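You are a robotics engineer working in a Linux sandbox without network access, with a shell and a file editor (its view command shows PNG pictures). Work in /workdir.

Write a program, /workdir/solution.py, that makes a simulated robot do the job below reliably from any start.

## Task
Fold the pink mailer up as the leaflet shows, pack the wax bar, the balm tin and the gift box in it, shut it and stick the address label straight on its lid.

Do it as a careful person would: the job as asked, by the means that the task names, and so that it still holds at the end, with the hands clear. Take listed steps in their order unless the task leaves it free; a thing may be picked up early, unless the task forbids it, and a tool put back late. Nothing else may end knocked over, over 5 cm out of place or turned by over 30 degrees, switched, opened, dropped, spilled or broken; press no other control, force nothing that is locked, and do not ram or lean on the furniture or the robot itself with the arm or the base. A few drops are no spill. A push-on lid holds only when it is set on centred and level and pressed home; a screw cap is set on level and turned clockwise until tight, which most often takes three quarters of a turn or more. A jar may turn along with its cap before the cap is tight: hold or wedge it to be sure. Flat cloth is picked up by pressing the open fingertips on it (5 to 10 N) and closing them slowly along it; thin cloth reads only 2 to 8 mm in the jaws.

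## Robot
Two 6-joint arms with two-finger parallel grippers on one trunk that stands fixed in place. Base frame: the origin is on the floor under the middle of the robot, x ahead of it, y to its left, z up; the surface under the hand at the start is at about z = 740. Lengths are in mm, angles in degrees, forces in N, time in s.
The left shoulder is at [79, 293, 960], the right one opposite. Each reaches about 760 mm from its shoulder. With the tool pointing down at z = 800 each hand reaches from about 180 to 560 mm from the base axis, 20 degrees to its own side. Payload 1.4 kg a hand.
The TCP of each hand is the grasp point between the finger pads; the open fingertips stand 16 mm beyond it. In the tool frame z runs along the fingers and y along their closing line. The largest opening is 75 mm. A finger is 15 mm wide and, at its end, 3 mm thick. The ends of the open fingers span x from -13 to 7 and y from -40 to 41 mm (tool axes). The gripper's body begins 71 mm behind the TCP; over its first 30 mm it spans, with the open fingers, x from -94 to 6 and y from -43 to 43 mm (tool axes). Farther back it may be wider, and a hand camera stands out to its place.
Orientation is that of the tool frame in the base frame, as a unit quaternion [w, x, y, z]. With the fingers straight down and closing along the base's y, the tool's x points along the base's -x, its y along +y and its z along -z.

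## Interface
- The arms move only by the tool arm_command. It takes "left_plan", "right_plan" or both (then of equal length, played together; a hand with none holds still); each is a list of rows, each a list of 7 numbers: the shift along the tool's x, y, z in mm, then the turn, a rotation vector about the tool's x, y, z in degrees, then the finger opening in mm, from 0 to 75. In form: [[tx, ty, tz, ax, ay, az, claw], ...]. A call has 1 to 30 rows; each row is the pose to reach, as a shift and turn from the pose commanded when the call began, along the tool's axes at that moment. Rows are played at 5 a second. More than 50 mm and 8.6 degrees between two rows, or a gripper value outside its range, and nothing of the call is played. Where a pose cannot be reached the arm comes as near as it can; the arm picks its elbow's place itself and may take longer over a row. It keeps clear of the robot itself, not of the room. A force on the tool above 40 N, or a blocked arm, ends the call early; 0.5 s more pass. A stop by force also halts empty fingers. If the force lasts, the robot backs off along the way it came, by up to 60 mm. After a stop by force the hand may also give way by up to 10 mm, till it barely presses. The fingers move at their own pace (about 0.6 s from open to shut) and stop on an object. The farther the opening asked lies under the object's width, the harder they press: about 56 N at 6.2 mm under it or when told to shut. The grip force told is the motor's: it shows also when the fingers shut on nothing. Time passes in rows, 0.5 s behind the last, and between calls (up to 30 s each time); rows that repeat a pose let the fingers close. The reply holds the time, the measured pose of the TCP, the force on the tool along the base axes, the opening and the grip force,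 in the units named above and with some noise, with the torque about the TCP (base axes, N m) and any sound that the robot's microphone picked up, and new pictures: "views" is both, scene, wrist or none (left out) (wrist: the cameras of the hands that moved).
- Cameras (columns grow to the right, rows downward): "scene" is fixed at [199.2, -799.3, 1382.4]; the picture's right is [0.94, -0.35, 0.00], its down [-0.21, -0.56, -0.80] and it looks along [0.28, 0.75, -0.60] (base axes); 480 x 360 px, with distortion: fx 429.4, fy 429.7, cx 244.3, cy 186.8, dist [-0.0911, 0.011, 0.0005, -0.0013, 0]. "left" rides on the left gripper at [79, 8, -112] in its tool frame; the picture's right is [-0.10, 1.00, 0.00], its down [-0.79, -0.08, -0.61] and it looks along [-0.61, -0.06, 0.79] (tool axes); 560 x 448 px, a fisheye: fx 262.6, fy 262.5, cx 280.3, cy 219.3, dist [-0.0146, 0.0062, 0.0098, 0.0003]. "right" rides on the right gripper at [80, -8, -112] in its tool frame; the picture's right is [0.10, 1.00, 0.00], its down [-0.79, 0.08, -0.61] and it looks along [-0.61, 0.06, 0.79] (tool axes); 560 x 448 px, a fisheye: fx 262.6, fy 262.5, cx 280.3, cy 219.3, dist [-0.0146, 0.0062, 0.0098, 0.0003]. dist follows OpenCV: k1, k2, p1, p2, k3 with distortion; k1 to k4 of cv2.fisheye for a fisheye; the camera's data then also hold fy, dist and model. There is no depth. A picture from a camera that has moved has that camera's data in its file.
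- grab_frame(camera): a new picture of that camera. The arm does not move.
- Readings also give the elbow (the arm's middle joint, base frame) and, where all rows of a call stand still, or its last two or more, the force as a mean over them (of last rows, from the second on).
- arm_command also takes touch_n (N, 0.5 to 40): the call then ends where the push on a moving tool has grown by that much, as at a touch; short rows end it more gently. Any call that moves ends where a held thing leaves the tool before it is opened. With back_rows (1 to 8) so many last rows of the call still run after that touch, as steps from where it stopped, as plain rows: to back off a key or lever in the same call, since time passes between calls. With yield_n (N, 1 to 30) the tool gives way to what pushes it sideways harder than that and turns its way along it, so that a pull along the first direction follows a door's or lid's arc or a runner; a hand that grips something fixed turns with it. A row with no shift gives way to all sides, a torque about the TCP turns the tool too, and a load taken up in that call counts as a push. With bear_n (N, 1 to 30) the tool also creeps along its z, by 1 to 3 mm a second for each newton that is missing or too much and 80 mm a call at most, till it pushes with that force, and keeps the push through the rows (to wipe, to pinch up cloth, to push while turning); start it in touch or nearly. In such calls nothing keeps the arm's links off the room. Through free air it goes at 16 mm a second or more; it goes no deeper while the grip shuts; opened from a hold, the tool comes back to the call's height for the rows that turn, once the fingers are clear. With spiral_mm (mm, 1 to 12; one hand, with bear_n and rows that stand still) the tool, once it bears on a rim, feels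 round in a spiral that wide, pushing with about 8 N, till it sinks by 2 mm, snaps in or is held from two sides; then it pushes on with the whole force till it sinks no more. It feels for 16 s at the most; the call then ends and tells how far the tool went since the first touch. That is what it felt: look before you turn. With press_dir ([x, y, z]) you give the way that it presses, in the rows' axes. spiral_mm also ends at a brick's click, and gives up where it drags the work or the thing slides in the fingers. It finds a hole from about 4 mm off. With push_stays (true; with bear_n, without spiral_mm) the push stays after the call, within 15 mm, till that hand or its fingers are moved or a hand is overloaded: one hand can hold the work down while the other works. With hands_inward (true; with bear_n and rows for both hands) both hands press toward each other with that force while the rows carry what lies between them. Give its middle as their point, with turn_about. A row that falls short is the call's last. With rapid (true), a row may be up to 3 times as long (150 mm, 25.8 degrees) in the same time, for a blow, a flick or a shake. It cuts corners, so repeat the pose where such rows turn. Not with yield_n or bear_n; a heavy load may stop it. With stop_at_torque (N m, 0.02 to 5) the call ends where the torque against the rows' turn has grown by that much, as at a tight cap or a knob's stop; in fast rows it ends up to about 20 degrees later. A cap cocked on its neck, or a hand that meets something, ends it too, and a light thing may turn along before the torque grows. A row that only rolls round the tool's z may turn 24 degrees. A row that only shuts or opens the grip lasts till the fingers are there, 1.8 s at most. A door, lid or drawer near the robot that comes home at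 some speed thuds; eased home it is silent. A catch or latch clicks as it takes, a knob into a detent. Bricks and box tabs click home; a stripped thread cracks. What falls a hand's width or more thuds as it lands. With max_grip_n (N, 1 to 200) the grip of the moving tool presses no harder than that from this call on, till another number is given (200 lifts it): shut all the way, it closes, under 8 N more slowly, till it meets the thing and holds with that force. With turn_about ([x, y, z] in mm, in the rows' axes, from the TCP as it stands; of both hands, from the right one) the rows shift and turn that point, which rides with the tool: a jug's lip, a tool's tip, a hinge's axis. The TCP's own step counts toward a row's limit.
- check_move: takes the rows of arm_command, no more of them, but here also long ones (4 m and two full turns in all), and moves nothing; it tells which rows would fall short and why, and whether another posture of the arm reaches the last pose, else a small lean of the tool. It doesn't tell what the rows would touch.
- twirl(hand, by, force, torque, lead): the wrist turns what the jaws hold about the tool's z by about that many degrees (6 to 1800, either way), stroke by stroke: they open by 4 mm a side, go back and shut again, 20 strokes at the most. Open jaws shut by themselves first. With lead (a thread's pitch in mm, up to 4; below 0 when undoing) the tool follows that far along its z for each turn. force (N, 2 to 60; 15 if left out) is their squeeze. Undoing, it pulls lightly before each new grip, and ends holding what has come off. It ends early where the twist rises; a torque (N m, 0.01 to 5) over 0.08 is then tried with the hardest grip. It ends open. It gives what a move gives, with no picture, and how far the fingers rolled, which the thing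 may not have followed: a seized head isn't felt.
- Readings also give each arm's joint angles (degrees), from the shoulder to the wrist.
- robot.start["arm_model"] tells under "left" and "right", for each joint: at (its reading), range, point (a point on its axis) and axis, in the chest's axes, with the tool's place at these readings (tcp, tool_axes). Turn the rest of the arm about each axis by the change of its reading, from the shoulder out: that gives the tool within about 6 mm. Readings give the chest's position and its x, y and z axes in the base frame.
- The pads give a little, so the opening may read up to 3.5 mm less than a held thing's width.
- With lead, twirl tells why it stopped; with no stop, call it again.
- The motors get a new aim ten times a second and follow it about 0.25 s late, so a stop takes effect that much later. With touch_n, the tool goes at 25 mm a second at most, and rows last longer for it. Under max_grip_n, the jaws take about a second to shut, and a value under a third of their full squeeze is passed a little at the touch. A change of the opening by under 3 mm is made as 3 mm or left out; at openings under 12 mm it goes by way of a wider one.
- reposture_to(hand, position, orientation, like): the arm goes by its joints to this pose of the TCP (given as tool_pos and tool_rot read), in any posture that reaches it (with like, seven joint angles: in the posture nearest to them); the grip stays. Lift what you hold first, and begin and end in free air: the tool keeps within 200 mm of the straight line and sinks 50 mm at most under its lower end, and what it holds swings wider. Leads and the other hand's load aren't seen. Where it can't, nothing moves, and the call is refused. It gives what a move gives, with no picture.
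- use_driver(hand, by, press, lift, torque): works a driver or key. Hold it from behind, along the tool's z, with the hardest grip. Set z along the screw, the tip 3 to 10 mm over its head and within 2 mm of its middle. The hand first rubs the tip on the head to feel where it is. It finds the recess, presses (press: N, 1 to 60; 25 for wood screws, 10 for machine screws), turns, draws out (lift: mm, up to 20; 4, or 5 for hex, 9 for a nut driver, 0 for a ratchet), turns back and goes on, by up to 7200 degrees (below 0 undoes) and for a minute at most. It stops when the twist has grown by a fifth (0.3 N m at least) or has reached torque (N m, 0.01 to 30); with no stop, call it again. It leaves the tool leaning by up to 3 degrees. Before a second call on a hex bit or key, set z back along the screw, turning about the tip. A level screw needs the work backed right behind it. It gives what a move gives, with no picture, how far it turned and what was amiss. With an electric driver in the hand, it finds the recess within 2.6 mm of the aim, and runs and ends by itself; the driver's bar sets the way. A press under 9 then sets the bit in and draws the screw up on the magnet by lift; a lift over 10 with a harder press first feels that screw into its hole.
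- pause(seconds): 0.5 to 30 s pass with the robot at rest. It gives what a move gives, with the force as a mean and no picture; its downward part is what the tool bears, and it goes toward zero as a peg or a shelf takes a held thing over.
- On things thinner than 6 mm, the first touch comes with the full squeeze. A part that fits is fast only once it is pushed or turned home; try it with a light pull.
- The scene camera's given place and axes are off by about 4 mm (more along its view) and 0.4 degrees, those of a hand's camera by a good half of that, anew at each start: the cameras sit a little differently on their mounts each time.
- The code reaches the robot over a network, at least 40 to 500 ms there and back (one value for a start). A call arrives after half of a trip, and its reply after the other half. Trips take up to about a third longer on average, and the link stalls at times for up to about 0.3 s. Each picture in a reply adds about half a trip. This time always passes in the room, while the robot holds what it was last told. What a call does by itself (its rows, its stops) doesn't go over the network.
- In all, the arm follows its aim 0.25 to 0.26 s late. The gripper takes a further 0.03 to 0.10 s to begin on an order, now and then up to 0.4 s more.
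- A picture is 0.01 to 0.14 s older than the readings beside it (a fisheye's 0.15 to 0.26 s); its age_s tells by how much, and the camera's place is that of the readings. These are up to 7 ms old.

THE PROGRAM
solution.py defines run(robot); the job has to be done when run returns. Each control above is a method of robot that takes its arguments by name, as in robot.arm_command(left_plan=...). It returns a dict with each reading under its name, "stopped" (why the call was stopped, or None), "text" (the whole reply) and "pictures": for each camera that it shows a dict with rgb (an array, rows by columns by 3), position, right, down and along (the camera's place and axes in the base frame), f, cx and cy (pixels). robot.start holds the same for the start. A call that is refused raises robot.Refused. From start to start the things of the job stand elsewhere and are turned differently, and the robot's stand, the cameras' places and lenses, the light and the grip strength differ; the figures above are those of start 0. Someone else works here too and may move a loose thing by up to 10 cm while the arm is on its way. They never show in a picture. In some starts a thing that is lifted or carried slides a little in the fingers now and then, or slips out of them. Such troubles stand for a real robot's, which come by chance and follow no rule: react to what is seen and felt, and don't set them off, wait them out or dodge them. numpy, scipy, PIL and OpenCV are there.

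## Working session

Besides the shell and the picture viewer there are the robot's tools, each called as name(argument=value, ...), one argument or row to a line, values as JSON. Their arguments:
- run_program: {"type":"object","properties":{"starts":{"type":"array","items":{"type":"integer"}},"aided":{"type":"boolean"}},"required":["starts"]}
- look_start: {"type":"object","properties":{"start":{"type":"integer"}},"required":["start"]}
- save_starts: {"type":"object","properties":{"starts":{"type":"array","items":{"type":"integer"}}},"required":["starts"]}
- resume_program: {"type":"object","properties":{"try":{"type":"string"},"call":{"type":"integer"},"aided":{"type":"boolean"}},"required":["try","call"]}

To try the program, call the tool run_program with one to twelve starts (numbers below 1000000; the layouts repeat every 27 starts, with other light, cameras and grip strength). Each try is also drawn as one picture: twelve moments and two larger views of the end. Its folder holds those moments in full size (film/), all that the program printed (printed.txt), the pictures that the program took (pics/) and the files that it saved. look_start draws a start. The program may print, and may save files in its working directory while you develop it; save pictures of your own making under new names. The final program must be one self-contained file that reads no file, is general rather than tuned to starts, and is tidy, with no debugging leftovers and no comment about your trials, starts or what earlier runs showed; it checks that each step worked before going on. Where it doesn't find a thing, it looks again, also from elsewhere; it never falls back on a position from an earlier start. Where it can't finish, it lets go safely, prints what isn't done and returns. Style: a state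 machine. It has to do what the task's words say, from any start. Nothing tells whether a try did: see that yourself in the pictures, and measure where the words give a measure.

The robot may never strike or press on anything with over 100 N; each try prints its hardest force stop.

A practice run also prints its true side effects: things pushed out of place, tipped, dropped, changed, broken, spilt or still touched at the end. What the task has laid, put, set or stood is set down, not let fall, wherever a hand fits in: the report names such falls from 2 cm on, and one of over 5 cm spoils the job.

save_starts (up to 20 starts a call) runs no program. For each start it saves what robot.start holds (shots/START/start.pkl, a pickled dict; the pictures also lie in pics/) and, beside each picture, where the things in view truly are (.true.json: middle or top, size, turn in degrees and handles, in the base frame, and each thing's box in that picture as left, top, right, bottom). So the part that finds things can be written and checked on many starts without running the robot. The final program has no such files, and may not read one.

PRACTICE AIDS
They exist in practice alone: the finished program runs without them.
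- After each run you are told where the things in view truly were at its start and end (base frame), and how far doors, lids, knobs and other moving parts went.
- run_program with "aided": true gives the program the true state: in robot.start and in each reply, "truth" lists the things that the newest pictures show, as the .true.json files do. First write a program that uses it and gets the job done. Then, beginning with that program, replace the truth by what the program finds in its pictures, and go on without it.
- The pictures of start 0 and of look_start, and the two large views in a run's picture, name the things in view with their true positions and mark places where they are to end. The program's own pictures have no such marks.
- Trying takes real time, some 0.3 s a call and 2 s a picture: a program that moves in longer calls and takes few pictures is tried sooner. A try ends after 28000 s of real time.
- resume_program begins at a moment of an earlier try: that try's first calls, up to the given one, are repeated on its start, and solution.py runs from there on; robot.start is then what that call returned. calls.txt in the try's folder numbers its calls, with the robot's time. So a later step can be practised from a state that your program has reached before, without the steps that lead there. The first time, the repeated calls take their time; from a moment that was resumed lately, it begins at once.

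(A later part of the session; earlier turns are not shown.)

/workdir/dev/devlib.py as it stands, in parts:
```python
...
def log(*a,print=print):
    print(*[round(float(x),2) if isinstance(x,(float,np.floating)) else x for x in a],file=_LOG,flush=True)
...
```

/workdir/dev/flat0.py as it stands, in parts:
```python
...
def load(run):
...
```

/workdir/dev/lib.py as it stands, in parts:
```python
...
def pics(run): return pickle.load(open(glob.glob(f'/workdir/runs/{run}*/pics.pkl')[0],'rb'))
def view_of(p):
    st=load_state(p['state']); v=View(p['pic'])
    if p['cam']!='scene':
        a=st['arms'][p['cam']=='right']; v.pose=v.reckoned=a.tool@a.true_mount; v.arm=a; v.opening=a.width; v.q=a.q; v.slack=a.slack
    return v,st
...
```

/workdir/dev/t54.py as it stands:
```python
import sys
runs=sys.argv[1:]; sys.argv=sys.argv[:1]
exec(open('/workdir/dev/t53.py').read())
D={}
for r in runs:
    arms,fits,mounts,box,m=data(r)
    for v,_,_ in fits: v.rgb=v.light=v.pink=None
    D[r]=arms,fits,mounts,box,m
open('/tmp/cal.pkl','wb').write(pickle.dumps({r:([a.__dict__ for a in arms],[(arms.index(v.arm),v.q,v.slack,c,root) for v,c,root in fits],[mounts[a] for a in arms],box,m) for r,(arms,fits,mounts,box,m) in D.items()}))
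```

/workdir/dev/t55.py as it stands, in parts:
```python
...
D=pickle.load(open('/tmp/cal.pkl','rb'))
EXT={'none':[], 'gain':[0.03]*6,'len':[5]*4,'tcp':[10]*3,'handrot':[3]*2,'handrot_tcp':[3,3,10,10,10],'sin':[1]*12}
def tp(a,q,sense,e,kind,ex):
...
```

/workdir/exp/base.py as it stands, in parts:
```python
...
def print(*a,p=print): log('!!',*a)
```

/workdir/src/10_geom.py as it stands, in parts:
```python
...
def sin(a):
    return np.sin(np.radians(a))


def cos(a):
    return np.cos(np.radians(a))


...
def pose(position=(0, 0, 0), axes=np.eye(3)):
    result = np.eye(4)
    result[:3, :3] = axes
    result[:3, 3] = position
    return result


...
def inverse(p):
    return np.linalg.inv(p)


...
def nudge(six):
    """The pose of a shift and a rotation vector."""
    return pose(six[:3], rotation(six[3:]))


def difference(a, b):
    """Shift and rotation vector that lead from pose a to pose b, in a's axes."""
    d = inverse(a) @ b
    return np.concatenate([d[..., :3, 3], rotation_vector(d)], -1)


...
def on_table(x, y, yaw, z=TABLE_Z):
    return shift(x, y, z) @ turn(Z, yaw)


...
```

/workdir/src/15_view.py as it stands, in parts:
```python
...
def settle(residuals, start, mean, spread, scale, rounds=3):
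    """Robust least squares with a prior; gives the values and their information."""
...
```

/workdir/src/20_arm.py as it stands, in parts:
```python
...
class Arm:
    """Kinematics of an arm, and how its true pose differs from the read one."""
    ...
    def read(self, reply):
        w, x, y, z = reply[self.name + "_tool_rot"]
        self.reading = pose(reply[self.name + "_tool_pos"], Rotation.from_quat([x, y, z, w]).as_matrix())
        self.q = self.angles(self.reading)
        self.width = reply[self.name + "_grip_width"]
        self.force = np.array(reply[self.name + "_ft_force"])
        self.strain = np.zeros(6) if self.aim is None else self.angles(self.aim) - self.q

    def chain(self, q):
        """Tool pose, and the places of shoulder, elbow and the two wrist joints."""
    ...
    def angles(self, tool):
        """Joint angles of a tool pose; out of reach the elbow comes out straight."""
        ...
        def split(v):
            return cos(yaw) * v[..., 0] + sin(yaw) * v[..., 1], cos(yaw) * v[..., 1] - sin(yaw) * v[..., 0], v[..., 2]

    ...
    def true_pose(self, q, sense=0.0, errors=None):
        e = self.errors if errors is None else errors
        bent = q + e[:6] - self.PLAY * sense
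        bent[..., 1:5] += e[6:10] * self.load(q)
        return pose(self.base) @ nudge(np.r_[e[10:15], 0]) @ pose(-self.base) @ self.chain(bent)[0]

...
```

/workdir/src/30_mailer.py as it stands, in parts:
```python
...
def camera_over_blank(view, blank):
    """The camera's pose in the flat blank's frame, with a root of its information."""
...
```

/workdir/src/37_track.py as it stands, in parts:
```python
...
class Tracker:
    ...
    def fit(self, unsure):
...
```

run_program(
  starts=[6],
  aided=true,
)

```text
start 6: the program ran to its end; ended at 214 s after 97 calls; force stops 0; side effects: none; picture: runs/112_start6/film.png
truly, at the start (base frame, mm): pink mailer middle [373.0, -148.0, 741.0], turned -65.0 degrees; wax bar middle [467.0, 194.0, 753.0], turned -86.0 degrees; pink mailer inside top [377.0, -147.0, 743.0], turned -65.0 degrees; balm tin middle [379.0, 183.0, 753.0], turned -75.0 degrees; gift box middle [554.0, 205.0, 753.0], turned -79.0 degrees; address label middle [425.0, -460.0, 815.0], turned -108.0 degrees; pink mailer front wall middle [293.0, -186.0, 741.0], turned to 0.0 degrees (shut 90.0, open 0.0); pink mailer right front ear middle [342.0, -290.0, 741.0], turned to -0.0 degrees (shut 90.0, open 0.0); pink mailer right outer wall middle [426.0, -263.0, 741.0], turned to -0.0 degrees (shut 90.0, open 0.0); pink mailer right wall top middle [441.0, -295.0, 741.0], turned to 0.0 degrees (shut 90.0, open 0.0); pink mailer right inner wall middle [456.0, -327.0, 741.0], turned to 0.0 degrees (shut 90.0, open 0.0); pink mailer right back ear middle [501.0, -216.0, 741.0], turned to 0.0 degrees (shut 90.0, open 0.0); pink mailer back wall middle [454.0, -111.0, 741.0], turned to -0.0 degrees (shut 90.0, open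 0.0); pink mailer left front ear middle [245.0, -81.0, 741.0], turned to -0.0 degrees (shut 90.0, open 0.0); pink mailer left outer wall middle [320.0, -34.0, 741.0], turned to -0.0 degrees (shut 90.0, open 0.0); pink mailer left wall top middle [305.0, -1.0, 741.0], turned to 0.0 degrees (shut 90.0, open 0.0)
truly, at the end (base frame, mm): pink mailer middle [373.0, -148.0, 741.0], turned -65.0 degrees; wax bar middle [467.0, 194.0, 753.0], turned -86.0 degrees; pink mailer inside top [377.0, -147.0, 743.0], turned -65.0 degrees; balm tin middle [379.0, 183.0, 753.0], turned -75.0 degrees; gift box middle [554.0, 205.0, 753.0], turned -79.0 degrees; address label middle [425.0, -460.0, 815.0], turned -108.0 degrees; pink mailer front wall middle [293.0, -186.0, 741.0], turned to 0.0 degrees (shut 90.0, open 0.0); pink mailer right front ear middle [342.0, -290.0, 741.0], turned to -0.0 degrees (shut 90.0, open 0.0); pink mailer left front ear middle [245.0, -81.0, 741.0], turned to -0.0 degrees (shut 90.0, open 0.0); pink mailer right outer wall middle [426.0, -263.0, 741.0], turned to -0.0 degrees (shut 90.0, open 0.0); pink mailer right wall top middle [441.0, -295.0, 741.0], turned to 0.0 degrees (shut 90.0, open 0.0); pink mailer left outer wall middle [320.0, -34.0, 741.0], turned to -0.0 degrees (shut 90.0, open 0.0); pink mailer back wall middle [454.0, -111.0, 741.0], turned to -0.0 degrees (shut 90.0, open 0.0); pink mailer right inner wall middle [456.0, -327.0, 741.0], turned to 0.0 degrees (shut 90.0, open 0.0); pink mailer left wall top middle [305.0, -1.0, 741.0], turned to 0.0 degrees (shut 90.0, open 0.0); pink mailer right back ear middle [501.0, -216.0, 741.0], turned to 0.0 degrees (shut 90.0, open 0.0)
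truly, parts that move: pink mailer front wall turns from 90 (shut) to 0 (open) degrees: 0 at the start, 0 to 0 on the way, 0 at the end; pink mailer right front ear turns from 90 (shut) to 0 (open) degrees: -0 at the start, -0 to -0 on the way, -0 at the end; pink mailer right outer wall turns from 90 (shut) to 0 (open) degrees: -0 at the start, -0 to -0 on the way, -0 at the end; pink mailer right wall top turns from 90 (shut) to 0 (open) degrees: 0 at the start, 0 to 0 on the way, 0 at the end; pink mailer right inner wall turns from 90 (shut) to 0 (open) degrees: 0 at the start, 0 to 0 on the way, 0 at the end; pink mailer right back ear turns from 90 (shut) to 0 (open) degrees: 0 at the start, 0 to 0 on the way, 0 at the end; pink mailer back wall turns from 90 (shut) to 0 (open) degrees: -0 at the start, -0 to -0 on the way, -0 at the end; pink mailer left front ear turns from 90 (shut) to 0 (open) degrees: -0 at the start, -0 to -0 on the way, -0 at the end
```

```bash
cd /workdir && cat > dev/t57.py <<'EOF'
__name__='x'
exec(open('/workdir/dev/t55.py').read())
ad,fits,mounts,box,m=D['111_start6']
a=Arm.__new__(Arm); a.__dict__.update(ad[1]); a.errors=np.r_[-0.34,-3.09,2.74,9.54,-1.99,-1.54,.1,0,0,.7,42,-2,-10.6,0,.3,mounts[1],0,0,0]
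B=on_table(373,-148,25); F=[]
for p in pics('112')[3:]:
    v,st=view_of(p); v.pose=v.reckoned=a.true_pose(v.q,v.slack)@a.true_mount
    f=camera_over_blank(v,B)
    if f: F.append((1,v.q,v.slack,*f))
F+=fits[9:]
pickle.dump((a.__dict__,F,B,mounts[1]),open('/tmp/c6.pkl','wb')); print(len(F))
EOF
python3 dev/t57.py; cat > dev/t58.py <<'EOF'
__name__='x'
exec(open('/workdir/dev/t55.py').read())
d,F,B,mo=pickle.load(open('/tmp/c6.pkl','rb')); a=Arm.__new__(Arm); a.__dict__.update(d)
SP=Arm.ERROR_SPREAD.copy(); SP[:6]*=3; SP[10:13]=50
EXT.update(len=[40]*4,tcp=[40]*3)
def fit1(kind,tp=tp,res=False):
    n=21+len(EXT[kind])
    def misses(x):
        a.errors=x[:21]
        return np.hstack([(x[15:18]-mo)/.5]+[root@difference(B@c,tp(a,q,s,x[:21],kind,x[21:])@a.true_mount) for i,q,s,c,root in F])
    me=np.r_[Arm.ERROR_MEAN,np.zeros(n-21)]; sp=np.r_[SP,EXT[kind]]
    x=settle(misses,me,me,sp,1000,3)[0]; e=misses(x)
    np.set_printoptions(precision=2); print(kind,round(np.sqrt(np.mean(e**2)),2),x); np.set_printoptions(precision=1)
    if res:
        R=[]
        for i,q,s,c,root in F:
            t=B@c@inverse(a.true_mount); m=tp(a,q,s,x[:21],kind,x[21:]); R.append(np.r_[q,t[:3,3]-m[:3,3],np.degrees(Rotation.from_matrix(t[:3,:3]@m[:3,:3].T).as_rotvec()),t[:3,3]])
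        return np.array(R)
if len(sys.argv)>1:
  R=fit1('none',res=True); print(R[:,6:12].std(0)); print(np.corrcoef(R.T)[6:12])
  for r in R[np.argsort(R[:,6])][::3]: print(r)
EOF
python3 dev/t58.py 1
```

```text
54
none 4.64 [ -0.35  -1.68  -0.37  10.46  -1.92  -1.64   0.11   0.19   0.59   0.33  35.74  -4.16 -12.37   0.25   0.2   -6.27   2.56   2.27  -0.28   0.28  -0.06]
[5.5 1.6 2.  0.3 0.3 0.2]
[[ 0.4  0.1  0.  -0.   0.4  0.2  1.  -0.4 -0.8  0.1 -0.1  0.6 -0.2  0.2 -0.1]
 [-0.5 -0.3  0.2  0.1 -0.4 -0.2 -0.4  1.   0.5 -0.  -0.1 -0.4  0.  -0.5  0.4]
 [-0.4 -0.3  0.2 -0.1 -0.4 -0.4 -0.8  0.5  1.  -0.2  0.1 -0.4  0.2 -0.4 -0.1]
 [ 0.6 -0.5  0.6 -0.6  0.5  0.3  0.1 -0.  -0.2  1.   0.6  0.4 -0.4  0.1 -0.4]
 [ 0.2 -0.6  0.7 -0.4  0.2  0.1 -0.1 -0.1  0.1  0.6  1.   0.2 -0.6 -0.1 -0.3]
 [ 0.4 -0.2  0.4 -0.5  0.4 -0.   0.6 -0.4 -0.4  0.4  0.2  1.  -0.1  0.1 -0.4]]
[  -4.3   38.6   66.6   68.1   54.6  -61.6  -16.8    1.6    3.6   -0.2   -0.2   -0.3  483.  -264.9  923.4]
[  18.    30.8   92.2   40.    77.8   55.1   -8.6    0.8    3.3   -0.2    0.2   -0.   436.3 -114.4  868.6]
[  15.4   26.2   99.2   36.4   56.    11.9   -7.5    0.7    0.2   -0.1   -0.1   -0.   400.6 -111.   884.5]
[ -12.9   28.3   85.3   78.9   46.6 -110.7   -6.5    2.3    2.    -0.4   -0.3   -0.1  422.9 -288.3  930.7]
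[  32.4  -32.6  162.3    9.8   90.2  -80.8   -5.8    2.2    3.7    0.4    0.2   -0.   294.4 -218.8  851.6]
[  -8.1  -26.   147.3   32.2   65.7  -26.    -2.9    1.     1.4   -0.2    0.1    0.2  266.4 -272.7  876. ]
[ 42.8  35.9  71.8  61.3 104.7  18.   -1.8  -0.2  -0.7  -0.1  -0.3   0.  393.8 -63.4 906.4]
[  45.5  -16.4  158.5    8.6  113.1  -20.7   -0.9   -0.9    0.9    0.5    0.5    0.5  271.  -233.8  821.9]
[  16.1   21.4  113.7   38.    75.5  -68.     0.1   -0.6    0.2   -0.    -0.1    0.2  381.3 -215.4  820.8]
[  -4.2   11.2  118.9   24.6   77.2  -33.3    0.9    1.3    1.6   -0.1   -0.1    0.1  417.4 -309.7  855.2]
[  24.4   19.2  103.3   55.7   90.2   -5.2    1.7   -0.1    0.9   -0.2   -0.2   -0.   338.7 -196.7  887.7]
[   1.    -2.4  133.7   41.7   82.3  -12.     2.8    1.3   -1.1   -0.1   -0.2   -0.   271.2 -282.6  858.4]
[  41.    -0.7  135.6   17.    95.9   57.7    3.3   -0.1   -1.6    0.5    0.3    0.1  294.6 -102.9  843.5]
[  50.3    1.3  134.5   30.   119.3  -18.1    3.9   -2.2   -1.5    0.4    0.3    0.4  303.3 -202.7  861. ]
[  24.7  -15.5  138.7   33.1   86.9   -9.1    4.7   -1.1   -0.8    0.4    0.2    0.1  277.4 -217.5  874.6]
[  16.3    5.7  114.6   47.1   65.5   15.     5.     0.4   -1.3    0.     0.2    0.1  318.1 -154.8  918.7]
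[  27.5    7.2  114.9   45.3   80.5  -16.2    6.2   -1.1   -1.5   -0.    -0.1    0.2  321.4 -170.3  889.7]
[  37.1   -2.8  143.4   26.   104.9  -27.2    6.5   -2.8   -1.     0.5    0.3    0.3  281.1 -244.8  827.4]
```

```bash
cd /workdir && cat > dev/t59.py <<'EOF'
exec(open('/workdir/dev/t58.py').read())
R=fit1('none',res=True)
print(R[:,6].round(0))
Q=R[:,:6]; S=np.array([f[2] for f in F]); T=np.array([B@f[3]@inverse(a.true_mount) for f in F]); Rd=a.chain(Q)[0]
dp=T[:,:3,3]-Rd[:,:3,3]
feats={**{f'q{i+1}':Q[:,i] for i in range(6)},**{f's{i+1}':S[:,i] for i in range(6)},**{f'R{i}{k}':Rd[:,i,k] for i in range(3) for k in range(4)}}
for i in range(6):
    for h in (1,2,3): feats[f'sin{h}q{i+1}']=sin(h*Q[:,i]); feats[f'cos{h}q{i+1}']=cos(h*Q[:,i])
for tag,y in (('res',R[:,6]),('dx',dp[:,0]),('dy',dp[:,1]),('dz',dp[:,2])):
    ch=[]
    for _ in range(5):
        best=min((np.std(y-(A:=np.c_[tuple([np.ones(len(y))]+[feats[k] for k in ch+[n]])])@np.linalg.lstsq(A,y,rcond=None)[0]),n) for n in feats); ch.append(best[1]); print(tag,round(best[0],2),best[1],end='; ')
    print(y.mean(),y.std())
EOF
python3 dev/t59.py
```

```text
none 4.64 [ -0.35  -1.68  -0.37  10.46  -1.92  -1.64   0.11   0.19   0.59   0.33  35.74  -4.16 -12.37   0.25   0.2   -6.27   2.56   2.27  -0.28   0.28  -0.06]
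[  2.   6.  -5.  -8.   8.   1.  -2.   3.   2.  -8.   3.   1.   6. -17.   4.  -3.   3.  -3.   7.  -6.  -6. -10.  -7.   6.   5.   5.  -1.   6.  -8.   4.   8.  -6.   5.  -9.  -4.   6.  -1.  -1.   2.
   1.   1.  -9.  -7.   3.   5.   2.   3.   5.   4.  -1.  -3.  -1.   0.  -6.]
res 4.21 cos3q2; res 3.44 R12; res 3.05 cos3q3; res 2.62 cos3q1; res 2.36 s6; -0.27353636781623697 5.506571696019405
dx 5.1 cos2q1; dx 3.87 cos3q3; dx 3.43 R13; dx 3.04 sin3q4; dx 2.75 s6; -3.125659036647016 8.023290932480263
dy 2.41 q1; dy 1.89 sin1q3; dy 1.73 R11; dy 1.61 R13; dy 1.35 R10; -16.561474383163105 15.474358849667821
dz 6.2 R02; dz 4.86 q4; dz 3.85 cos1q6; dz 3.03 R23; dz 2.35 sin1q5; -11.753390792301161 12.320095615202376
```

```bash
cd /workdir && cat > dev/t59.py <<'EOF'
exec(open('/workdir/dev/t58.py').read())
a.errors=np.r_[np.zeros(15),mo,0,0,0]
Q=np.array([f[1] for f in F]); S=np.array([f[2] for f in F]); C=np.array([B@f[3] for f in F]); Rd=a.chain(Q)[0]
def res(x):
    a.errors=x; M=np.array([a.true_pose(q,s) for q,s in zip(Q,S)]); T=C@inverse(a.true_mount)
    return np.c_[T[:,:3,3]-M[:,:3,3],np.degrees(Rotation.from_matrix(T[:,:3,:3]@M[:,:3,:3].transpose(0,2,1)).as_rotvec())]
SP[10]=1e-3; me=Arm.ERROR_MEAN.copy(); me[10]=0; me[15:18]=mo; SP[15:18]=1
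x=settle(lambda x:(res(x)[:,1:]/[.6,.6,.15,.15,.15]).ravel(),me,me,SP,1000,4)[0]
np.set_printoptions(precision=2); print(x); r=res(x); print(r.std(0)); np.set_printoptions(precision=1)
T=C@inverse(a.true_mount)
for i in np.argsort(r[:,0])[::2]: print(i,round(r[i,0],1),Q[i].round(),(T[i]-Rd[i])[:3,3].round(),Rd[i,:3,3].round())
EOF
python3 dev/t59.py
```

```text
[-0.01 -1.33  1.24  9.54 -2.55 -1.59  0.07  0.01  0.4   1.34  0.   -4.8  -6.22 -0.31  0.07 -4.55  1.56  4.13 -0.29  0.06  0.15]
[6.38 1.12 1.45 0.23 0.22 0.19]
13 17.6 [ -4.  39.  67.  68.  55. -62.] [-24.   4.  -1.] [ 507. -268.  927.]
21 24.0 [ 26. -36. 164.  17.  81. -84.] [-15. -14. -28.] [ 278. -213.  868.]
42 27.7 [ 37. -34. 165.  16. 103. -57.] [ -8. -22. -26.] [ 264. -237.  858.]
3 28.2 [ -2.  25.  87.  70.  63. -46.] [-14.   3.   6.] [ 405. -266.  926.]
41 30.4 [18. 31. 92. 40. 78. 55.] [-15. -16.  -7.] [454. -98. 877.]
31 31.2 [ 5. 22. 93. 56. 88.  9.] [-16.  -1.  -0.] [ 416. -255.  912.]
34 31.6 [ 20.  29.  91.  57.  84. -60.] [-13. -15.  -1.] [ 426. -188.  877.]
22 33.4 [ 14.  26. 118.   9.  62.  55.] [ -9. -11. -12.] [424. -97. 847.]
37 33.9 [  10.   21.  109.   39.   48. -110.] [ -9.  -8. -10.] [ 437. -153.  876.]
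50 35.0 [ 20.  24. 118.  10.  64. -32.] [-11. -17. -17.] [ 420. -116.  819.]
36 35.9 [ 45. -16. 159.   9. 113. -21.] [  2. -30. -21.] [ 268. -202.  844.]
6 36.4 [ 43.  36.  72.  61. 105.  18.] [ -1. -33.  -7.] [396. -28. 915.]
17 37.0 [-13.  23. 118.  66.  61. -67.] [ 4.  9. 18.] [ 264. -301.  846.]
11 38.6 [ 30.  -2. 159. -24.  92. -22.] [ -1. -20. -34.] [ 340. -165.  831.]
43 39.4 [ 11. -11. 132.  30.  85.  -1.] [ -7.  -7. -19.] [ 342. -234.  914.]
45 39.9 [ 24.  19. 103.  56.  90.  -5.] [ -4. -18.   3.] [ 343. -176.  886.]
40 39.9 [-10.  15. 120.  66.  66. -62.] [ 3.  8. 13.] [ 260. -303.  864.]
0 40.4 [45. 39. 80. 64. 97.  8.] [  5. -34.   5.] [336. -44. 864.]
7 40.9 [  1.  -2. 134.  42.  82. -12.] [-6.  2. -3.] [ 279. -283.  864.]
44 41.3 [ 25. -16. 139.  33.  87.  -9.] [ -3. -20. -16.] [ 281. -196.  893.]
10 41.7 [ 60.  22.  90.  50. 112.  34.] [ 14. -45. -17.] [297.  37. 932.]
14 42.8 [ 41.  27. 104.  37.  93.   5.] [  3. -34.  -8.] [343. -59. 836.]
47 43.4 [ 48.  38.  88.  48. 100.   2.] [  8. -37.  -2.] [345. -25. 828.]
23 43.4 [ 27.   7. 115.  45.  80. -16.] [ -1. -23.  -7.] [ 322. -146.  899.]
4 44.0 [ 47.   9. 107.  61.  92. -77.] [  8. -34.  -8.] [ 305. -106.  929.]
1 44.1 [-17.   1. 126.  51.  49. -18.] [ 7. 11.  2.] [ 301. -269.  913.]
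32 44.2 [ 35.  18.  98.  70. 132.  41.] [  7. -23.  -1.] [ 349. -210.  943.]
```

```bash
cd /workdir && cat > dev/t59.py <<'EOF'
exec(open('/workdir/dev/t58.py').read())
tp0=tp
def tp(a,q,sense,e,kind,ex):
    if kind=='pre':
        q=a.angles(pose(e[10:13])@a.chain(q)[0]); e=e.copy(); e[10:13]=0
    if kind=='both':
        q=a.angles(pose(ex)@a.chain(q)[0])
    if kind=='aff':
        t=tp0(a,q,sense,e,kind,ex); return pose(ex.reshape(3,3)@(t[:3,3]-[380,0,850]))@t
    return tp0(a,q,sense,e,kind,ex)
EXT.update(pre=[],aff=[.2]*9,both=[50]*3,gain=[.2]*6,sin=[5]*12)
for k in ('pre','both','aff','len','tcp','gain','sin'): fit1(k,tp)
EOF
python3 dev/t59.py | sed 's/  */ /g'
```

```text
pre 4.6 [ -0.41 -0.49 -0.17 10.23 -1.6 -1.83 0.1 0.22 0.66 -0.07 36.59 -3.87 -11.61 0.41 -1.15 -6.01 2.42 2.83 -0.26 0.27 0.02]
both 5.77 [ -0.3 3. -1.06 10.74 -1.13 -2.04 0.16 -0.23 0.08 -1.25 -107.12 13.51 269.17 0.19 -3.58 -5.51 2.17 -1.14 -0.13 0.17 0.1 138.93 -16.65 -278.41]
aff 4.02 [ 0.22 -0.77 -2.21 11.56 -2.11 -1.04 0.04 0.14 0.56 -0.51 39.13 -14.47 -16.95 -0.02 0.54 -4.63 2.33 2.07 -0.19 0.19 -0.2 -0.03 0.04 0.02 0. -0.03 0.02 0.02
 -0.01 -0.02]
len 4.25 [ -0.4 -0.19 -2.31 11.97 -1.98 -1.56 -0. 0.05 0.04 0.44 40.99 -1.81 -23.78 0.08 0.59 -5.97 2.81 0.15 -0.3 0.31 -0.22 -7.4 -3.28 -5.26 -6.37]
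tcp 4.63 [ -0.35 -1.65 -0.39 10.47 -1.92 -1.86 0.1 0.19 0.62 0.39 35.56 -4.36 -12.19 0.27 0.18 -3.74 2.02 1.27 -0.27 0.14 0.11 -2.67 1.02 1.32]
gain 4.49 [ -0.36 -0.37 0.62 9.93 -2. -1.63 -0.07 0.06 1.23 0.21 35.54 -4.09 -12.52 0.14 0.29 -6.02 2.71 0.31 -0.35 0.3 -0.15 -0.01 0.01 -0.01 0.01 0. -0. ]
sin 4.25 [ -1.14 -2.58 2.99 9.82 -1.49 -1.53 -0.06 0.11 0.7 0.21 35.03 -3.79 -10.88 0.22 0.24 -5.97 2.54 1.04 -0.4 0.27 -0.07 -0.26 0.51 -2.2 0.01 -0.46 0.04 0.95
 2.44 2.19 -0.06 0.08 -0.26]
```

```bash
cd /workdir && cat > dev/t59.py <<'EOF'
exec(open('/workdir/dev/t58.py').read())
a.errors=np.r_[np.zeros(15),mo,0,0,0]
Q=np.array([f[1] for f in F]); S=np.array([f[2] for f in F]); C=np.array([B@f[3] for f in F]); Rd=a.chain(Q)[0]
T=C@inverse(a.true_mount)
W=T[:,:3,3]-T[:,:3,:3]@a.to_tcp-a.base; W0=Rd[:,:3,3]-Rd[:,:3,:3]@a.to_tcp-a.base
c,s=cos(Q[:,0]),sin(Q[:,0]); d=W-W0
lat=-s*d[:,0]+c*d[:,1]; rad=c*d[:,0]+s*d[:,1]; r=np.hypot(*W0[:,:2].T)
A=np.c_[s,c,r/57.3]; k=np.linalg.lstsq(A,lat,rcond=None)[0]; print('lat',k,np.std(lat-A@k))
rad2=rad+k[0]*c-k[1]*s
for i in np.argsort(r)[::2]: print(i,round(r[i]),Q[i].round(),'rad',round(rad2[i],1),'z',round(d[i,2],1),'lat',round((lat-A@k)[i],1),S[i].round())
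print(np.array([[np.sqrt(np.diag(np.linalg.inv(f[4].T@f[4])))] for f in F]).max(0))
EOF
python3 dev/t59.py | sed 's/  */ /g'
```

```text
lat [-42.1 1. -0.7] 2.7132521979629254
33 113 [ -23. -46. 151. 51. 44. -109.] rad -30.3 z -12.6 lat -7.3 [-1. -1. 1. -1. -1. -0.]
21 138 [ 26. -36. 164. 17. 81. -84.] rad -30.7 z -14.5 lat 7.0 [-1. -1. 1. 1. -1. -1.]
20 153 [ 32. -33. 162. 10. 90. -81.] rad -27.2 z -16.6 lat 5.5 [ 1. 1. 1. -1. 1. -1.]
15 178 [ -8. -26. 147. 32. 66. -26.] rad -23.4 z -15.0 lat -1.9 [-1. -1. 1. -1. -1. -1.]
26 206 [ 53. -13. 151. 11. 119. -26.] rad -23.1 z -15.2 lat 2.9 [ 1. -1. 1. -1. 1. 1.]
44 217 [ 25. -16. 139. 33. 87. -9.] rad -18.8 z -16.3 lat -4.5 [ 0. -1. 1. 1. 0. -1.]
16 234 [ 52. -3. 145. 14. 112. -36.] rad -22.4 z -14.1 lat -0.0 [ 1. 1. 1. -1. 1. -1.]
25 242 [ 5. -6. 131. 44. 77. -42.] rad -18.3 z -12.7 lat -1.0 [-1. -1. 0. -0. 1. -1.]
29 258 [ 50. 1. 134. 30. 119. -18.] rad -22.9 z -13.3 lat -2.1 [ 1. -1. 1. -1. 1. 1.]
46 268 [ 41. -1. 136. 17. 96. 58.] rad -20.5 z -17.2 lat -4.6 [ 1. -1. 1. -1. 1. 1.]
17 290 [-13. 23. 118. 66. 61. -67.] rad -19.5 z -1.3 lat -0.3 [-1. 1. -1. 1. -1. -1.]
24 304 [ 16. 6. 115. 47. 65. 15.] rad -16.8 z -14.3 lat -1.6 [-1. -1. -1. 1. -1. 1.]
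23 309 [ 27. 7. 115. 45. 80. -16.] rad -18.3 z -13.7 lat -3.5 [ 1. -1. -0. 1. 1. -1.]
30 313 [ 31. 10. 120. 35. 75. -97.] rad -17.9 z -11.9 lat -1.0 [-1. 1. -1. 1. -1. -1.]
32 340 [ 35. 18. 98. 70. 132. 41.] rad -18.7 z -10.3 lat -3.5 [ 1. -1. 1. 1. 1. 1.]
28 345 [ 3. 28. 100. 75. 60. -37.] rad -26.6 z -1.5 lat 0.5 [-1. 1. -1. 1. -1. 1.]
45 348 [ 24. 19. 103. 56. 90. -5.] rad -21.2 z -8.5 lat -0.7 [ 1. 1. -1. 1. 1. 0.]
37 354 [ 10. 21. 109. 39. 48. -110.] rad -25.5 z -8.9 lat 1.9 [-1. 1. -1. 1. -1. -1.]
22 364 [ 14. 26. 118. 9. 62. 55.] rad -26.2 z -13.1 lat 1.7 [-1. 1. -1. 0. -1. 1.]
39 373 [ 22. 15. 104. 27. 76. 26.] rad -20.9 z -19.8 lat 1.5 [-1. -1. 1. -1. -1. -1.]
53 378 [ -13. 28. 85. 79. 47. -111.] rad -28.9 z -2.6 lat -0.5 [-1. 1. -1. 1. -1. -1.]
3 380 [ -2. 25. 87. 70. 63. -46.] rad -29.9 z -6.0 lat 0.6 [-1. 1. -1. 1. -1. -1.]
10 393 [ 60. 22. 90. 50. 112. 34.] rad -21.7 z -17.3 lat -1.0 [ 1. -1. 1. 1. 1. 1.]
9 394 [15. 26. 99. 36. 56. 12.] rad -28.7 z -13.6 lat 3.5 [-1. -1. 1. -1. -1. 1.]
41 415 [18. 31. 92. 40. 78. 55.] rad -29.2 z -10.5 lat 0.5 [ 1. 1. -1. -1. 1. 1.]
0 426 [45. 39. 80. 64. 97. 8.] rad -22.5 z -8.7 lat -0.3 [ 1. 1. -0. -1. 1. 1.]
38 444 [ 50. 42. 82. 47. 120. 58.] rad -22.8 z -11.0 lat -2.5 [ 1. 1. -1. 0. 1. 1.]
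[[1.7 1.5 1.1 0.3 0.3 0.2]]
```

```bash
cd /workdir && cat > dev/t59.py <<'EOF'
exec(open('/workdir/dev/t58.py').read())
Q=np.array([f[1] for f in F]); S=np.array([f[2] for f in F]); C=np.array([B@f[3] for f in F]); Rd=a.chain(Q)[0]
def res(x):
    a.errors=x; M=np.array([a.true_pose(q,s) for q,s in zip(Q,S)]); T=C@inverse(a.true_mount)
    return np.c_[T[:,:3,3]-M[:,:3,3],np.degrees(Rotation.from_matrix(T[:,:3,:3]@M[:,:3,:3].transpose(0,2,1)).as_rotvec())]
SP[10]=1e-3; me=Arm.ERROR_MEAN.copy(); me[10]=0; me[15:18]=mo; SP[15:18]=1
x=settle(lambda x:(res(x)[:,1:]/[.6,.6,.15,.15,.15]).ravel(),me,me,SP,1000,4)[0]
r=res(x); y=r[:,0]
print(np.corrcoef(r.T)[0].round(2).tolist(), np.polyfit(y,r[:,1:],1)[0].round(3).tolist())
def quad(U):
    U=np.c_[np.ones(len(U)),(U-U.mean(0))/U.std(0)]; A=np.stack([U[:,i]*U[:,k] for i in range(U.shape[1]) for k in range(i+1)],1); return np.sqrt(np.sum((y-A@np.linalg.lstsq(A,y,rcond=None)[0])**2)/(len(y)-A.shape[1])).round(2)
pl=a.chain(Q)[1]
print('tcp',quad(Rd[:,:3,3]),'cam',quad(C[:,:3,3]),'wrist',quad(pl[3]),'j4',quad(pl[2]),'elbow',quad(pl[1]))
print(sorted((quad(Q[:,list(c)]),c) for c in itertools.combinations(range(6),3))[:3])
print('lag',np.corrcoef(y[1:45],y[:44])[0,1], np.corrcoef(y[1:45],np.abs(np.diff(Q[:45],axis=0)).T)[0].round(2).tolist())
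EOF
python3 dev/t59.py | sed 's/  */ /g'
```

```text
[1.0, -0.29, -0.77, 0.02, -0.48, 0.73] [-0.051, -0.175, 0.001, -0.017, 0.022]
tcp 5.29 cam 5.51 wrist 2.35 j4 2.04 elbow 2.5
[(np.float64(2.89), (0, 1, 2)), (np.float64(3.16), (1, 2, 4)), (np.float64(3.26), (0, 1, 5))]
lag -0.13715916294601158 [1.0, -0.03, -0.34, -0.25, -0.02, -0.06, -0.15]
```

```bash
cd /workdir && cat > dev/t59.py <<'EOF'
exec(open('/workdir/dev/t58.py').read())
def jac(a,q):
    T=a.chain(q+np.vstack([np.zeros(6),np.eye(6)*.01]))[0]
    return np.c_[(T[1:,:3,3]-T[0,:3,3])/1000,Rotation.from_matrix(T[1:,:3,:3]@T[0,:3,:3].T).as_rotvec()].T/np.radians(.01)
def tp(a,q,sense,e,kind,ex):
    bent=q+e[:6]-a.PLAY*sense; bent[1:5]+=e[6:10]*a.load(q)
    lam,w=0.05*np.exp(ex[0]),np.exp(ex[1]); W=np.r_[1,1,1,w,w,w]
    J=jac(a,q if kind=='q' else bent)*W[:,None]
    bent+=np.degrees(J.T@np.linalg.solve(J@J.T+lam**2*np.eye(6),np.r_[e[10:13]/1000,0,0,0]))
    return pose(a.base) @ nudge(np.r_[0,0,0,e[13:15], 0]) @ pose(-a.base) @a.chain(bent)[0]
EXT.update(q=[2,2],b=[2,2])
_s=settle
def settle(*a): return _s(*a[:5],8)
for k in 'qb': print(fit1(k,tp,True)[:,6:12].std(0))
EOF
python3 dev/t59.py | sed 's/  */ /g'
```

```text
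q 435.15 [ 52.17 59.36 -623.25 306.57 -15.5 67.74 -8.69 27.91 94.55 194.79 -968.47 -330.62 -577.83 -10.78 -72.39 -82.09 1.05 -214.32 -11.93 32. 1.35 0.4 -6.67]
[312.3 192.2 216.8 25.3 30.7 35.5]
b 143.29 [ 16.11 -79.12 5.63 -2.09 -22.13 36.71 1.84 9.13 10.53 83.98 -1794.21 -1151.51 -164.42 1.1 -49.03 -177.05 -50.04 -101.24 12.27 5.5 5.39 1.6
 -0.6 ]
[ 84.7 105.7 81.8 16.3 11.7 11.9]
```

```bash
cd /workdir && sed -i '/^EXT.update/,$d' dev/t59.py && cat >> dev/t59.py <<'EOF'
EXT.update(q=[],b=[])
tp1=tp
import io,contextlib
for lam in (.02,.035,.05,.08):
  for w in (1,.3,.1):
    o=io.StringIO()
    with contextlib.redirect_stdout(o): fit1('q',lambda a,q,s,e,k,ex:tp1(a,q,s,e,k,np.log([lam/.05,w])))
    print(lam,w,o.getvalue()[:130])
EOF
python3 dev/t59.py | sed 's/  */ /g'
```

```text
0.02 1 q 4.16 [ -0.42 -0.21 -0.44 10.57 -1.86 -1.83 0.09 0.18 0.61 0.37 37.18 -2.45 -11.52 0.2 -1.16 -5.89 2.41 1
0.02 0.3 q 4.19 [ -0.41 -0.28 -0.43 10.64 -1.85 -1.84 0.09 0.18 0.59 0.39 37.39 -2.45 -11.7 0.22 -1.12 -5.93 2.4 1
0.02 0.1 q 4.46 [ -0.32 -0.77 -0.53 11.16 -1.81 -1.92 0.13 0.18 0.43 0.41 38.41 -2.47 -13.14 0.32 -0.88 -6.24 2.33 0
0.035 1 q 3.94 [ -0.37 -0.52 -0.18 10.8 -1.91 -1.78 0.09 0.14 0.61 0.44 39.41 -2.33 -12.78 0.13 -1.11 -5.64 2.41 1
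0.035 0.3 q 4.02 [ -0.33 -0.74 -0.19 11.01 -1.89 -1.8 0.1 0.13 0.55 0.46 39.96 -2.34 -13.35 0.17 -1.01 -5.74 2.38 0
0.035 0.1 q 4.99 [ -0.28 -1.49 -0.74 12.18 -1.77 -2.16 0.16 0.14 0.14 0.3 40.28 -1.97 -16.19 0.42 -0.39 -6.45 2.13 -0
0.05 1 q 3.7 [ -0.3 -0.85 0.07 11.13 -1.98 -1.7 0.08 0.08 0.61 0.53 42.34 -2.37 -14.43 0.04 -1.05 -5.34 2.41 1.
0.05 0.3 q 3.89 [ -0.22 -1.27 0.01 11.55 -1.94 -1.75 0.11 0.08 0.5 0.55 43.24 -2.42 -15.57 0.12 -0.86 -5.52 2.35 0
0.05 0.1 q 5.64 [ -0.4 -1.69 -1.17 12.99 -1.74 -2.52 0.15 0.11 -0.15 0.09 40.61 -0.92 -17.69 0.46 0.12 -6.48 1.9 -0
0.08 1 q 3.54 [ -0.15 -1.23 0.31 11.85 -2.14 -1.55 0.04 -0.02 0.58 0.8 48.96 -3.04 -17.61 -0.17 -0.92 -4.79 2.41 2
0.08 0.3 q 4.08 [ 0.01 -1.97 0.07 12.75 -2.05 -1.69 0.09 -0.03 0.35 0.72 50.02 -3.27 -19.78 0.01 -0.45 -5.14 2.27 1
0.08 0.1 q 6.74 [ -0.74 -0.72 -2.33 13.76 -1.7 -3.14 0.07 0.11 -0.49 -0.18 38.48 0.6 -16.15 0.44 0.78 -6.36 1.58 1
```

```bash
cd /workdir && cat > dev/t60.py <<'EOF'
exec(open('/workdir/dev/t58.py').read())
a.errors=np.r_[np.zeros(15),mo,0,0,0]
Q=np.array([f[1] for f in F]); S=np.array([f[2] for f in F]); C=np.array([B@f[3] for f in F]); Rd=a.chain(Q)[0]
T=C@inverse(a.true_mount); dQ=a.angles(T)-Q+a.PLAY*S
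A=np.c_[np.ones(len(Q)),(Q-Q.mean(0))/100]; k=np.linalg.lstsq(A,dQ,rcond=None)[0]; print(k.T,(dQ-A@k).std(0))
dp=T[:,:3,3]-Rd[:,:3,3]; rv=np.degrees(Rotation.from_matrix(T[:,:3,:3]@Rd[:,:3,:3].transpose(0,2,1)).as_rotvec())
for i in np.argsort(Q[:,2])[::3]: print(Q[i].round(),dQ[i],round(dQ[i,1:4].sum(),1))
EOF
python3 dev/t60.py | sed 's/  */ /g'
```

```text
[[ -3.4 -13.2 -1.7 -5.7 -1.3 0.1 -0.2]
 [ 7. -2.2 -0.8 3.2 -0.3 -0.5 0.4]
 [ -5.8 3.6 -14.8 -6. -0.8 1.6 -0.2]
 [ 8.5 1.3 15.1 -0.4 -2.7 -7.6 -0.4]
 [ -3. -2.2 -0.4 -3. 2. -0.1 -0. ]
 [ -4.9 -13.1 -3.3 -6.3 -1.9 -1.3 0.1]] [0.8 1. 1.2 1.3 0.9 0.9]
[ -4. 39. 67. 68. 55. -62.] [-0.2 4.6 -6.2 11.8 -2.2 -1.4] 10.3
[ 50. 42. 82. 47. 120. 58.] [-4.9 4.6 -5.7 8.8 -2.4 -7.3] 7.7
[ 48. 38. 88. 48. 100. 2.] [-4.8 5.6 -6.9 10.8 -1.9 -6.7] 9.4
[18. 31. 92. 40. 78. 55.] [-2. 6.1 -7.9 12.8 -2.2 -3.5] 11.1
[ 35. 18. 98. 70. 132. 41.] [-4.8 5.8 -5.5 5.2 -1.2 -8. ] 5.5
[ 24. 19. 103. 56. 90. -5.] [-3.2 7.1 -7.8 10.7 -1.9 -4.7] 10.0
[ 32. 29. 107. 51. 78. 11.] [-4. 6.2 -7.8 12.3 -0.9 -5.4] 10.7
[ 26. 20. 108. 28. 67. -83.] [-3.3 7.2 -8. 12.9 -3.2 -5.3] 12.1
[ 16. 21. 114. 38. 76. -68.] [-2.3 7. -8. 12. -2.3 -4.1] 10.9
[ 27. 21. 115. 28. 100. -87.] [-3.6 7. -8. 11. -2.8 -5.3] 10.0
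[-13. 23. 118. 66. 61. -67.] [ 1. 6.6 -8.2 10.8 -3. -0.7] 9.2
[ 31. 10. 120. 35. 75. -97.] [-4.6 8. -7.8 11.9 -2.8 -6.6] 12.1
[ 5. -6. 131. 44. 77. -42.] [-1.5 9.2 -6.2 7.5 -2.4 -3.3] 10.4
[ 50. 1. 134. 30. 119. -18.] [ -7.8 4.7 -1.9 3.1 -3.9 -10.6] 5.8
[ 37. -3. 143. 26. 105. -27.] [-7.7 7.7 -4.7 5.2 -3.8 -9.6] 8.2
[ -23. -46. 151. 51. 44. -109.] [ 3.9 5.3 0.7 0.2 -0.6 4. ] 6.2
[ 36. -34. 158. 19. 102. 68.] [-8.4 9.1 -1.1 0.8 -6.5 -8.6] 8.8
[ 32. -33. 162. 10. 90. -81.] [-6.2 9.3 -1.7 3. -5.8 -6.6] 10.6
```

```bash
cd /workdir && cat > dev/t59.py <<'EOF'
exec(open('/workdir/dev/t58.py').read())
def jac(a,q):
    T=a.chain(q+np.vstack([np.zeros(6),np.eye(6)*.01]))[0]
    return np.c_[(T[1:,:3,3]-T[0,:3,3])/1000,Rotation.from_matrix(T[1:,:3,:3]@T[0,:3,:3].T).as_rotvec()].T/np.radians(.01),T[0]
def tp1(a,q,sense,e,ex,lam,nrm):
    bent=q+e[:6]-a.PLAY*sense; bent[1:5]+=e[6:10]*a.load(q)
    J,T=jac(a,q); w=np.radians(np.r_[e[13:15],ex[1]])
    c=np.degrees(J.T@np.linalg.solve(J@J.T+lam**2*np.eye(6),np.r_[(e[10:13]+np.cross(w,T[:3,3]-a.base))/1000,w]))
    c*=min(1,((8 if nrm>2 else 13)+ex[0])/np.linalg.norm(c,nrm))
    return a.chain(bent+c)[0]
EXT.update(q=[3,2])
Arm.ERROR_MEAN[10]=40
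_s=settle
def settle(*a): return _s(*a[:5],6)
for nrm in (2,np.inf):
  for lam in (.001,.02,.04):
    print(nrm,lam,fit1('q',lambda a,q,s,e,k,ex:tp1(a,q,s,e,ex,lam,nrm),True)[:,6:12].std(0))
EOF
python3 dev/t59.py | sed 's/  */ /g'
```

```text
q 2.57 [-1.52 -0.43 1.09 9.28 -2.12 -2.06 0.07 0.05 0.58 0.76 42.57 -1.75 -1.25 -0.3 -0.53 -3.9 1.73 5.33 -0.35 0.06 0.25 -0.41 1.27]
2 0.001 [2.5 1.2 1.3 0.2 0.2 0.2]
q 2.55 [-1.64 -0.45 1.07 9.32 -2.16 -2.02 0.06 0.05 0.57 0.82 44.22 -1.92 -1.36 -0.35 -0.53 -3.83 1.72 5.24 -0.35 0.05 0.25 -0.43 1.49]
2 0.02 [2.5 1.2 1.3 0.2 0.2 0.2]
q 2.53 [-1.93 -0.4 1.19 9.32 -2.23 -1.93 0.05 0.05 0.56 1.04 46.3 -1.82 -1.52 -0.38 -0.64 -3.85 1.77 4.91 -0.34 0.06 0.22 -0.43 1.86]
2 0.04 [2.5 1.2 1.3 0.2 0.2 0.2]
q 1.28 [-0.52 -0.28 0.9 9.61 -2.27 -1.7 0.06 0.02 0.6 0.79 44.23 -4.07 -6.55 -0.32 -0.89 -4.29 1.85 2.61 -0.2 0.03 0.16 0.88 0.51]
inf 0.001 [0.8 0.8 0.8 0.1 0.2 0.1]
q 1.25 [-0.54 -0.28 0.97 9.62 -2.3 -1.67 0.06 0.02 0.6 0.88 44.98 -3.99 -6.7 -0.32 -0.93 -4.26 1.87 2.48 -0.2 0.03 0.15 0.9 0.54]
inf 0.02 [0.9 0.7 0.8 0.1 0.1 0.1]
q 1.29 [-0.63 -0.24 1.13 9.67 -2.37 -1.6 0.04 0.01 0.59 1.14 47.09 -3.8 -7.17 -0.34 -1.06 -4.16 1.9 2.21 -0.19 0.04 0.13 0.92 0.67]
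inf 0.04 [1. 0.7 0.8 0.2 0.1 0.1]
```

```bash
cd /workdir && python3 dev/t54.py 111_start1 111_start2 111_start3 111_start4 111_start5 111_start6 070_start0 070_start17 070_start8 2>&1 | tail -2; cat > dev/t61.py <<'EOF'
exec(open('/workdir/dev/t58.py').read())
import io,contextlib
def jac(a,q):
    T=a.chain(q+np.vstack([np.zeros(6),np.eye(6)*.01]))[0]
    return np.c_[(T[1:,:3,3]-T[0,:3,3])/1000,Rotation.from_matrix(T[1:,:3,:3]@T[0,:3,:3].T).as_rotvec()].T/np.radians(.01),T[0]
def make(lam,where,L=8.6,W=1):
    def tp1(a,q,sense,e,kind,ex):
        bent=q+e[:6]-a.PLAY*sense; bent[1:5]+=e[6:10]*a.load(q)
        def comp(q):
            J,T=jac(a,q); w=np.radians(np.r_[e[13:15],ex[0]]); J[3:]*=W
            c=np.degrees(J.T@np.linalg.solve(J@J.T+lam**2*np.eye(6),np.r_[(e[10:13]+np.cross(w,T[:3,3]-a.base))/1000,w*W]))
            return c*min(1,L/np.abs(c).max())
        c=comp(q if where=='q' else bent)
        if where=='t': c=comp(bent+c)
        return a.chain(bent+c)[0]
    return tp1
EXT.update(q=[1])
def trial(*v):
    global tp
    tp=make(*v); o=io.StringIO()
    with contextlib.redirect_stdout(o):
        Arm.ERROR_MEAN[10]=40; fit1('q',tp); Arm.ERROR_MEAN[10]=8
    s=o.getvalue().split()[1]; o=io.StringIO()
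    with contextlib.redirect_stdout(o):
        for r in D: fit(r,'q',SP2,False)
    M=np.array([l.split()[2:4] for l in o.getvalue().splitlines()],float); print(v,s,M.mean().round(3),M.ravel().tolist(),flush=True)
SP2=Arm.ERROR_SPREAD.copy(); SP2[10]=20
if __name__=='x':
  from multiprocessing import Pool
  with Pool(2) as p: p.starmap(trial,[]) 
  import os
  V=[(.001,'q'),(.01,'q'),(.02,'q'),(.032,'q'),(.05,'q'),(.02,'b'),(.02,'t'),(.02,'q',8.6,.3),(.01,'q',8.6,.1),(.02,'q',9.2)]
  k=os.fork()
  for v in V[(k>0)::2]: trial(*v)
  if k: os.wait()
EOF
python3 dev/t61.py
```

```text
  File "<string>", line 11, in pics
IndexError: list index out of range
(0.001, 'q') 1.31 1.394 [1.44, 1.63, 1.6, 0.86, 1.27, 0.89, 1.53, 0.82, 1.59, 0.71, 1.87, 2.52]
(0.01, 'q') 1.3 1.462 [1.24, 1.8, 1.36, 0.85, 1.62, 0.78, 1.52, 0.81, 1.59, 0.71, 1.78, 3.48]
(0.02, 'q') 1.28 2.0 [1.04, 0.8, 0.81, 0.75, 1.18, 1.34, 1.4, 0.79, 1.01, 0.71, 1.14, 13.03]
(0.032, 'q') 1.28 2.528 [1.03, 0.66, 0.71, 0.88, 0.73, 0.72, 0.82, 0.7, 0.79, 0.71, 1.16, 21.43]
(0.05, 'q') 1.43 2.307 [1.03, 0.66, 0.7, 0.91, 0.92, 0.81, 0.8, 0.69, 0.79, 0.82, 1.15, 18.41]
(0.02, 'b') 1.96 1.115 [1.03, 0.78, 0.74, 0.81, 1.13, 1.33, 1.33, 0.74, 0.92, 0.72, 1.18, 2.67]
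(0.02, 'q', 8.6, 0.3) 1.3 1.718 [1.06, 0.73, 0.75, 0.77, 1.1, 0.83, 0.91, 0.79, 0.87, 0.69, 1.16, 10.96]
(0.02, 't') 2.29 1.192 [1.12, 0.99, 0.68, 0.9, 1.34, 1.35, 0.96, 1.13, 1.11, 1.67, 1.18, 1.87]
(0.02, 'q', 9.2) 1.28 1.905 [1.05, 0.79, 0.72, 0.82, 1.16, 0.85, 1.42, 0.8, 0.88, 0.7, 1.13, 12.54]
(0.01, 'q', 8.6, 0.1) 1.36 2.198 [1.09, 0.72, 0.82, 0.88, 1.18, 0.9, 0.91, 0.7, 0.89, 0.79, 1.17, 16.32]
```

```bash
cd /workdir && grep -n "errors\|ERROR\|chain(\|true_pose" src/*.py dev/devlib.py dev/dry*.py exp/base.py | grep -v "^src/20_arm" | cut -c1-170; cat dev/ed.py; sed -n 1,98p src/10_geom.py | grep -n "def difference" -A6; head -14 src/10_geom.py
```

```text
src/30_mailer.py:170:    """Set the arms' errors from camera poses over the blank; gives its pose and the misfit."""
src/30_mailer.py:171:    size = len(Arm.ERROR_MEAN)
src/30_mailer.py:176:        for arm, errors in zip(arms, x[:-3].reshape(-1, size)):
src/30_mailer.py:177:            arm.errors = errors
src/30_mailer.py:178:            parts.append((errors[15:18] - mounts[arm]) / 0.5)
src/30_mailer.py:180:            expected = view.arm.true_pose(view.q, view.slack) @ view.arm.true_mount
src/30_mailer.py:184:    mean = np.r_[Arm.ERROR_MEAN, Arm.ERROR_MEAN, 0, 0, 0]
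src/30_mailer.py:185:    spread = np.r_[Arm.ERROR_SPREAD, Arm.ERROR_SPREAD, 50, 50, 20]
src/35_room.py:83:    _, elbow, bend, wrist = arm.chain(arm.angles(tool))[1]
src/40_motion.py:75:        self.set_aim(arm, arm.chain(arm.wanted)[0])
src/45_plan.py:59:            return [Stop(arm.true_pose(a + (b - a) * part), opening) for a, b in zip(qs, qs[1:])
src/50_job.py:63:                arm.errors = Arm.ERROR_MEAN
def sub(f,a,b,c=1):
    import glob
    f=glob.glob(f'/workdir/src/{f}*')[0] if '/' not in f else f
    s=open(f).read(); assert a in s,(f,a); open(f,'w').write(s.replace(a,b,c))
def between(f,a,b,new):
    import glob
    f=glob.glob(f'/workdir/src/{f}*')[0] if '/' not in f else f
    s=open(f).read(); i=s.index(a); k=s.index(b,i) if b else len(s); open(f,'w').write(s[:i]+new+s[k:])
80:def difference(a, b):
81-    """Shift and rotation vector that lead from pose a to pose b, in a's axes."""
82-    d = inverse(a) @ b
83-    return np.concatenate([d[..., :3, 3], rotation_vector(d)], -1)
84-
85-
86-def heading(p):
import itertools
import re
from collections import Counter
from contextlib import suppress

import cv2
import numpy as np
from scipy.ndimage import map_coordinates
from scipy.spatial import ConvexHull, cKDTree
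from scipy.spatial.transform import Rotation

# ---------------------------------------------------------------- geometry
# Lengths are in mm and angles in degrees; a pose is a 4 x 4 matrix.
```

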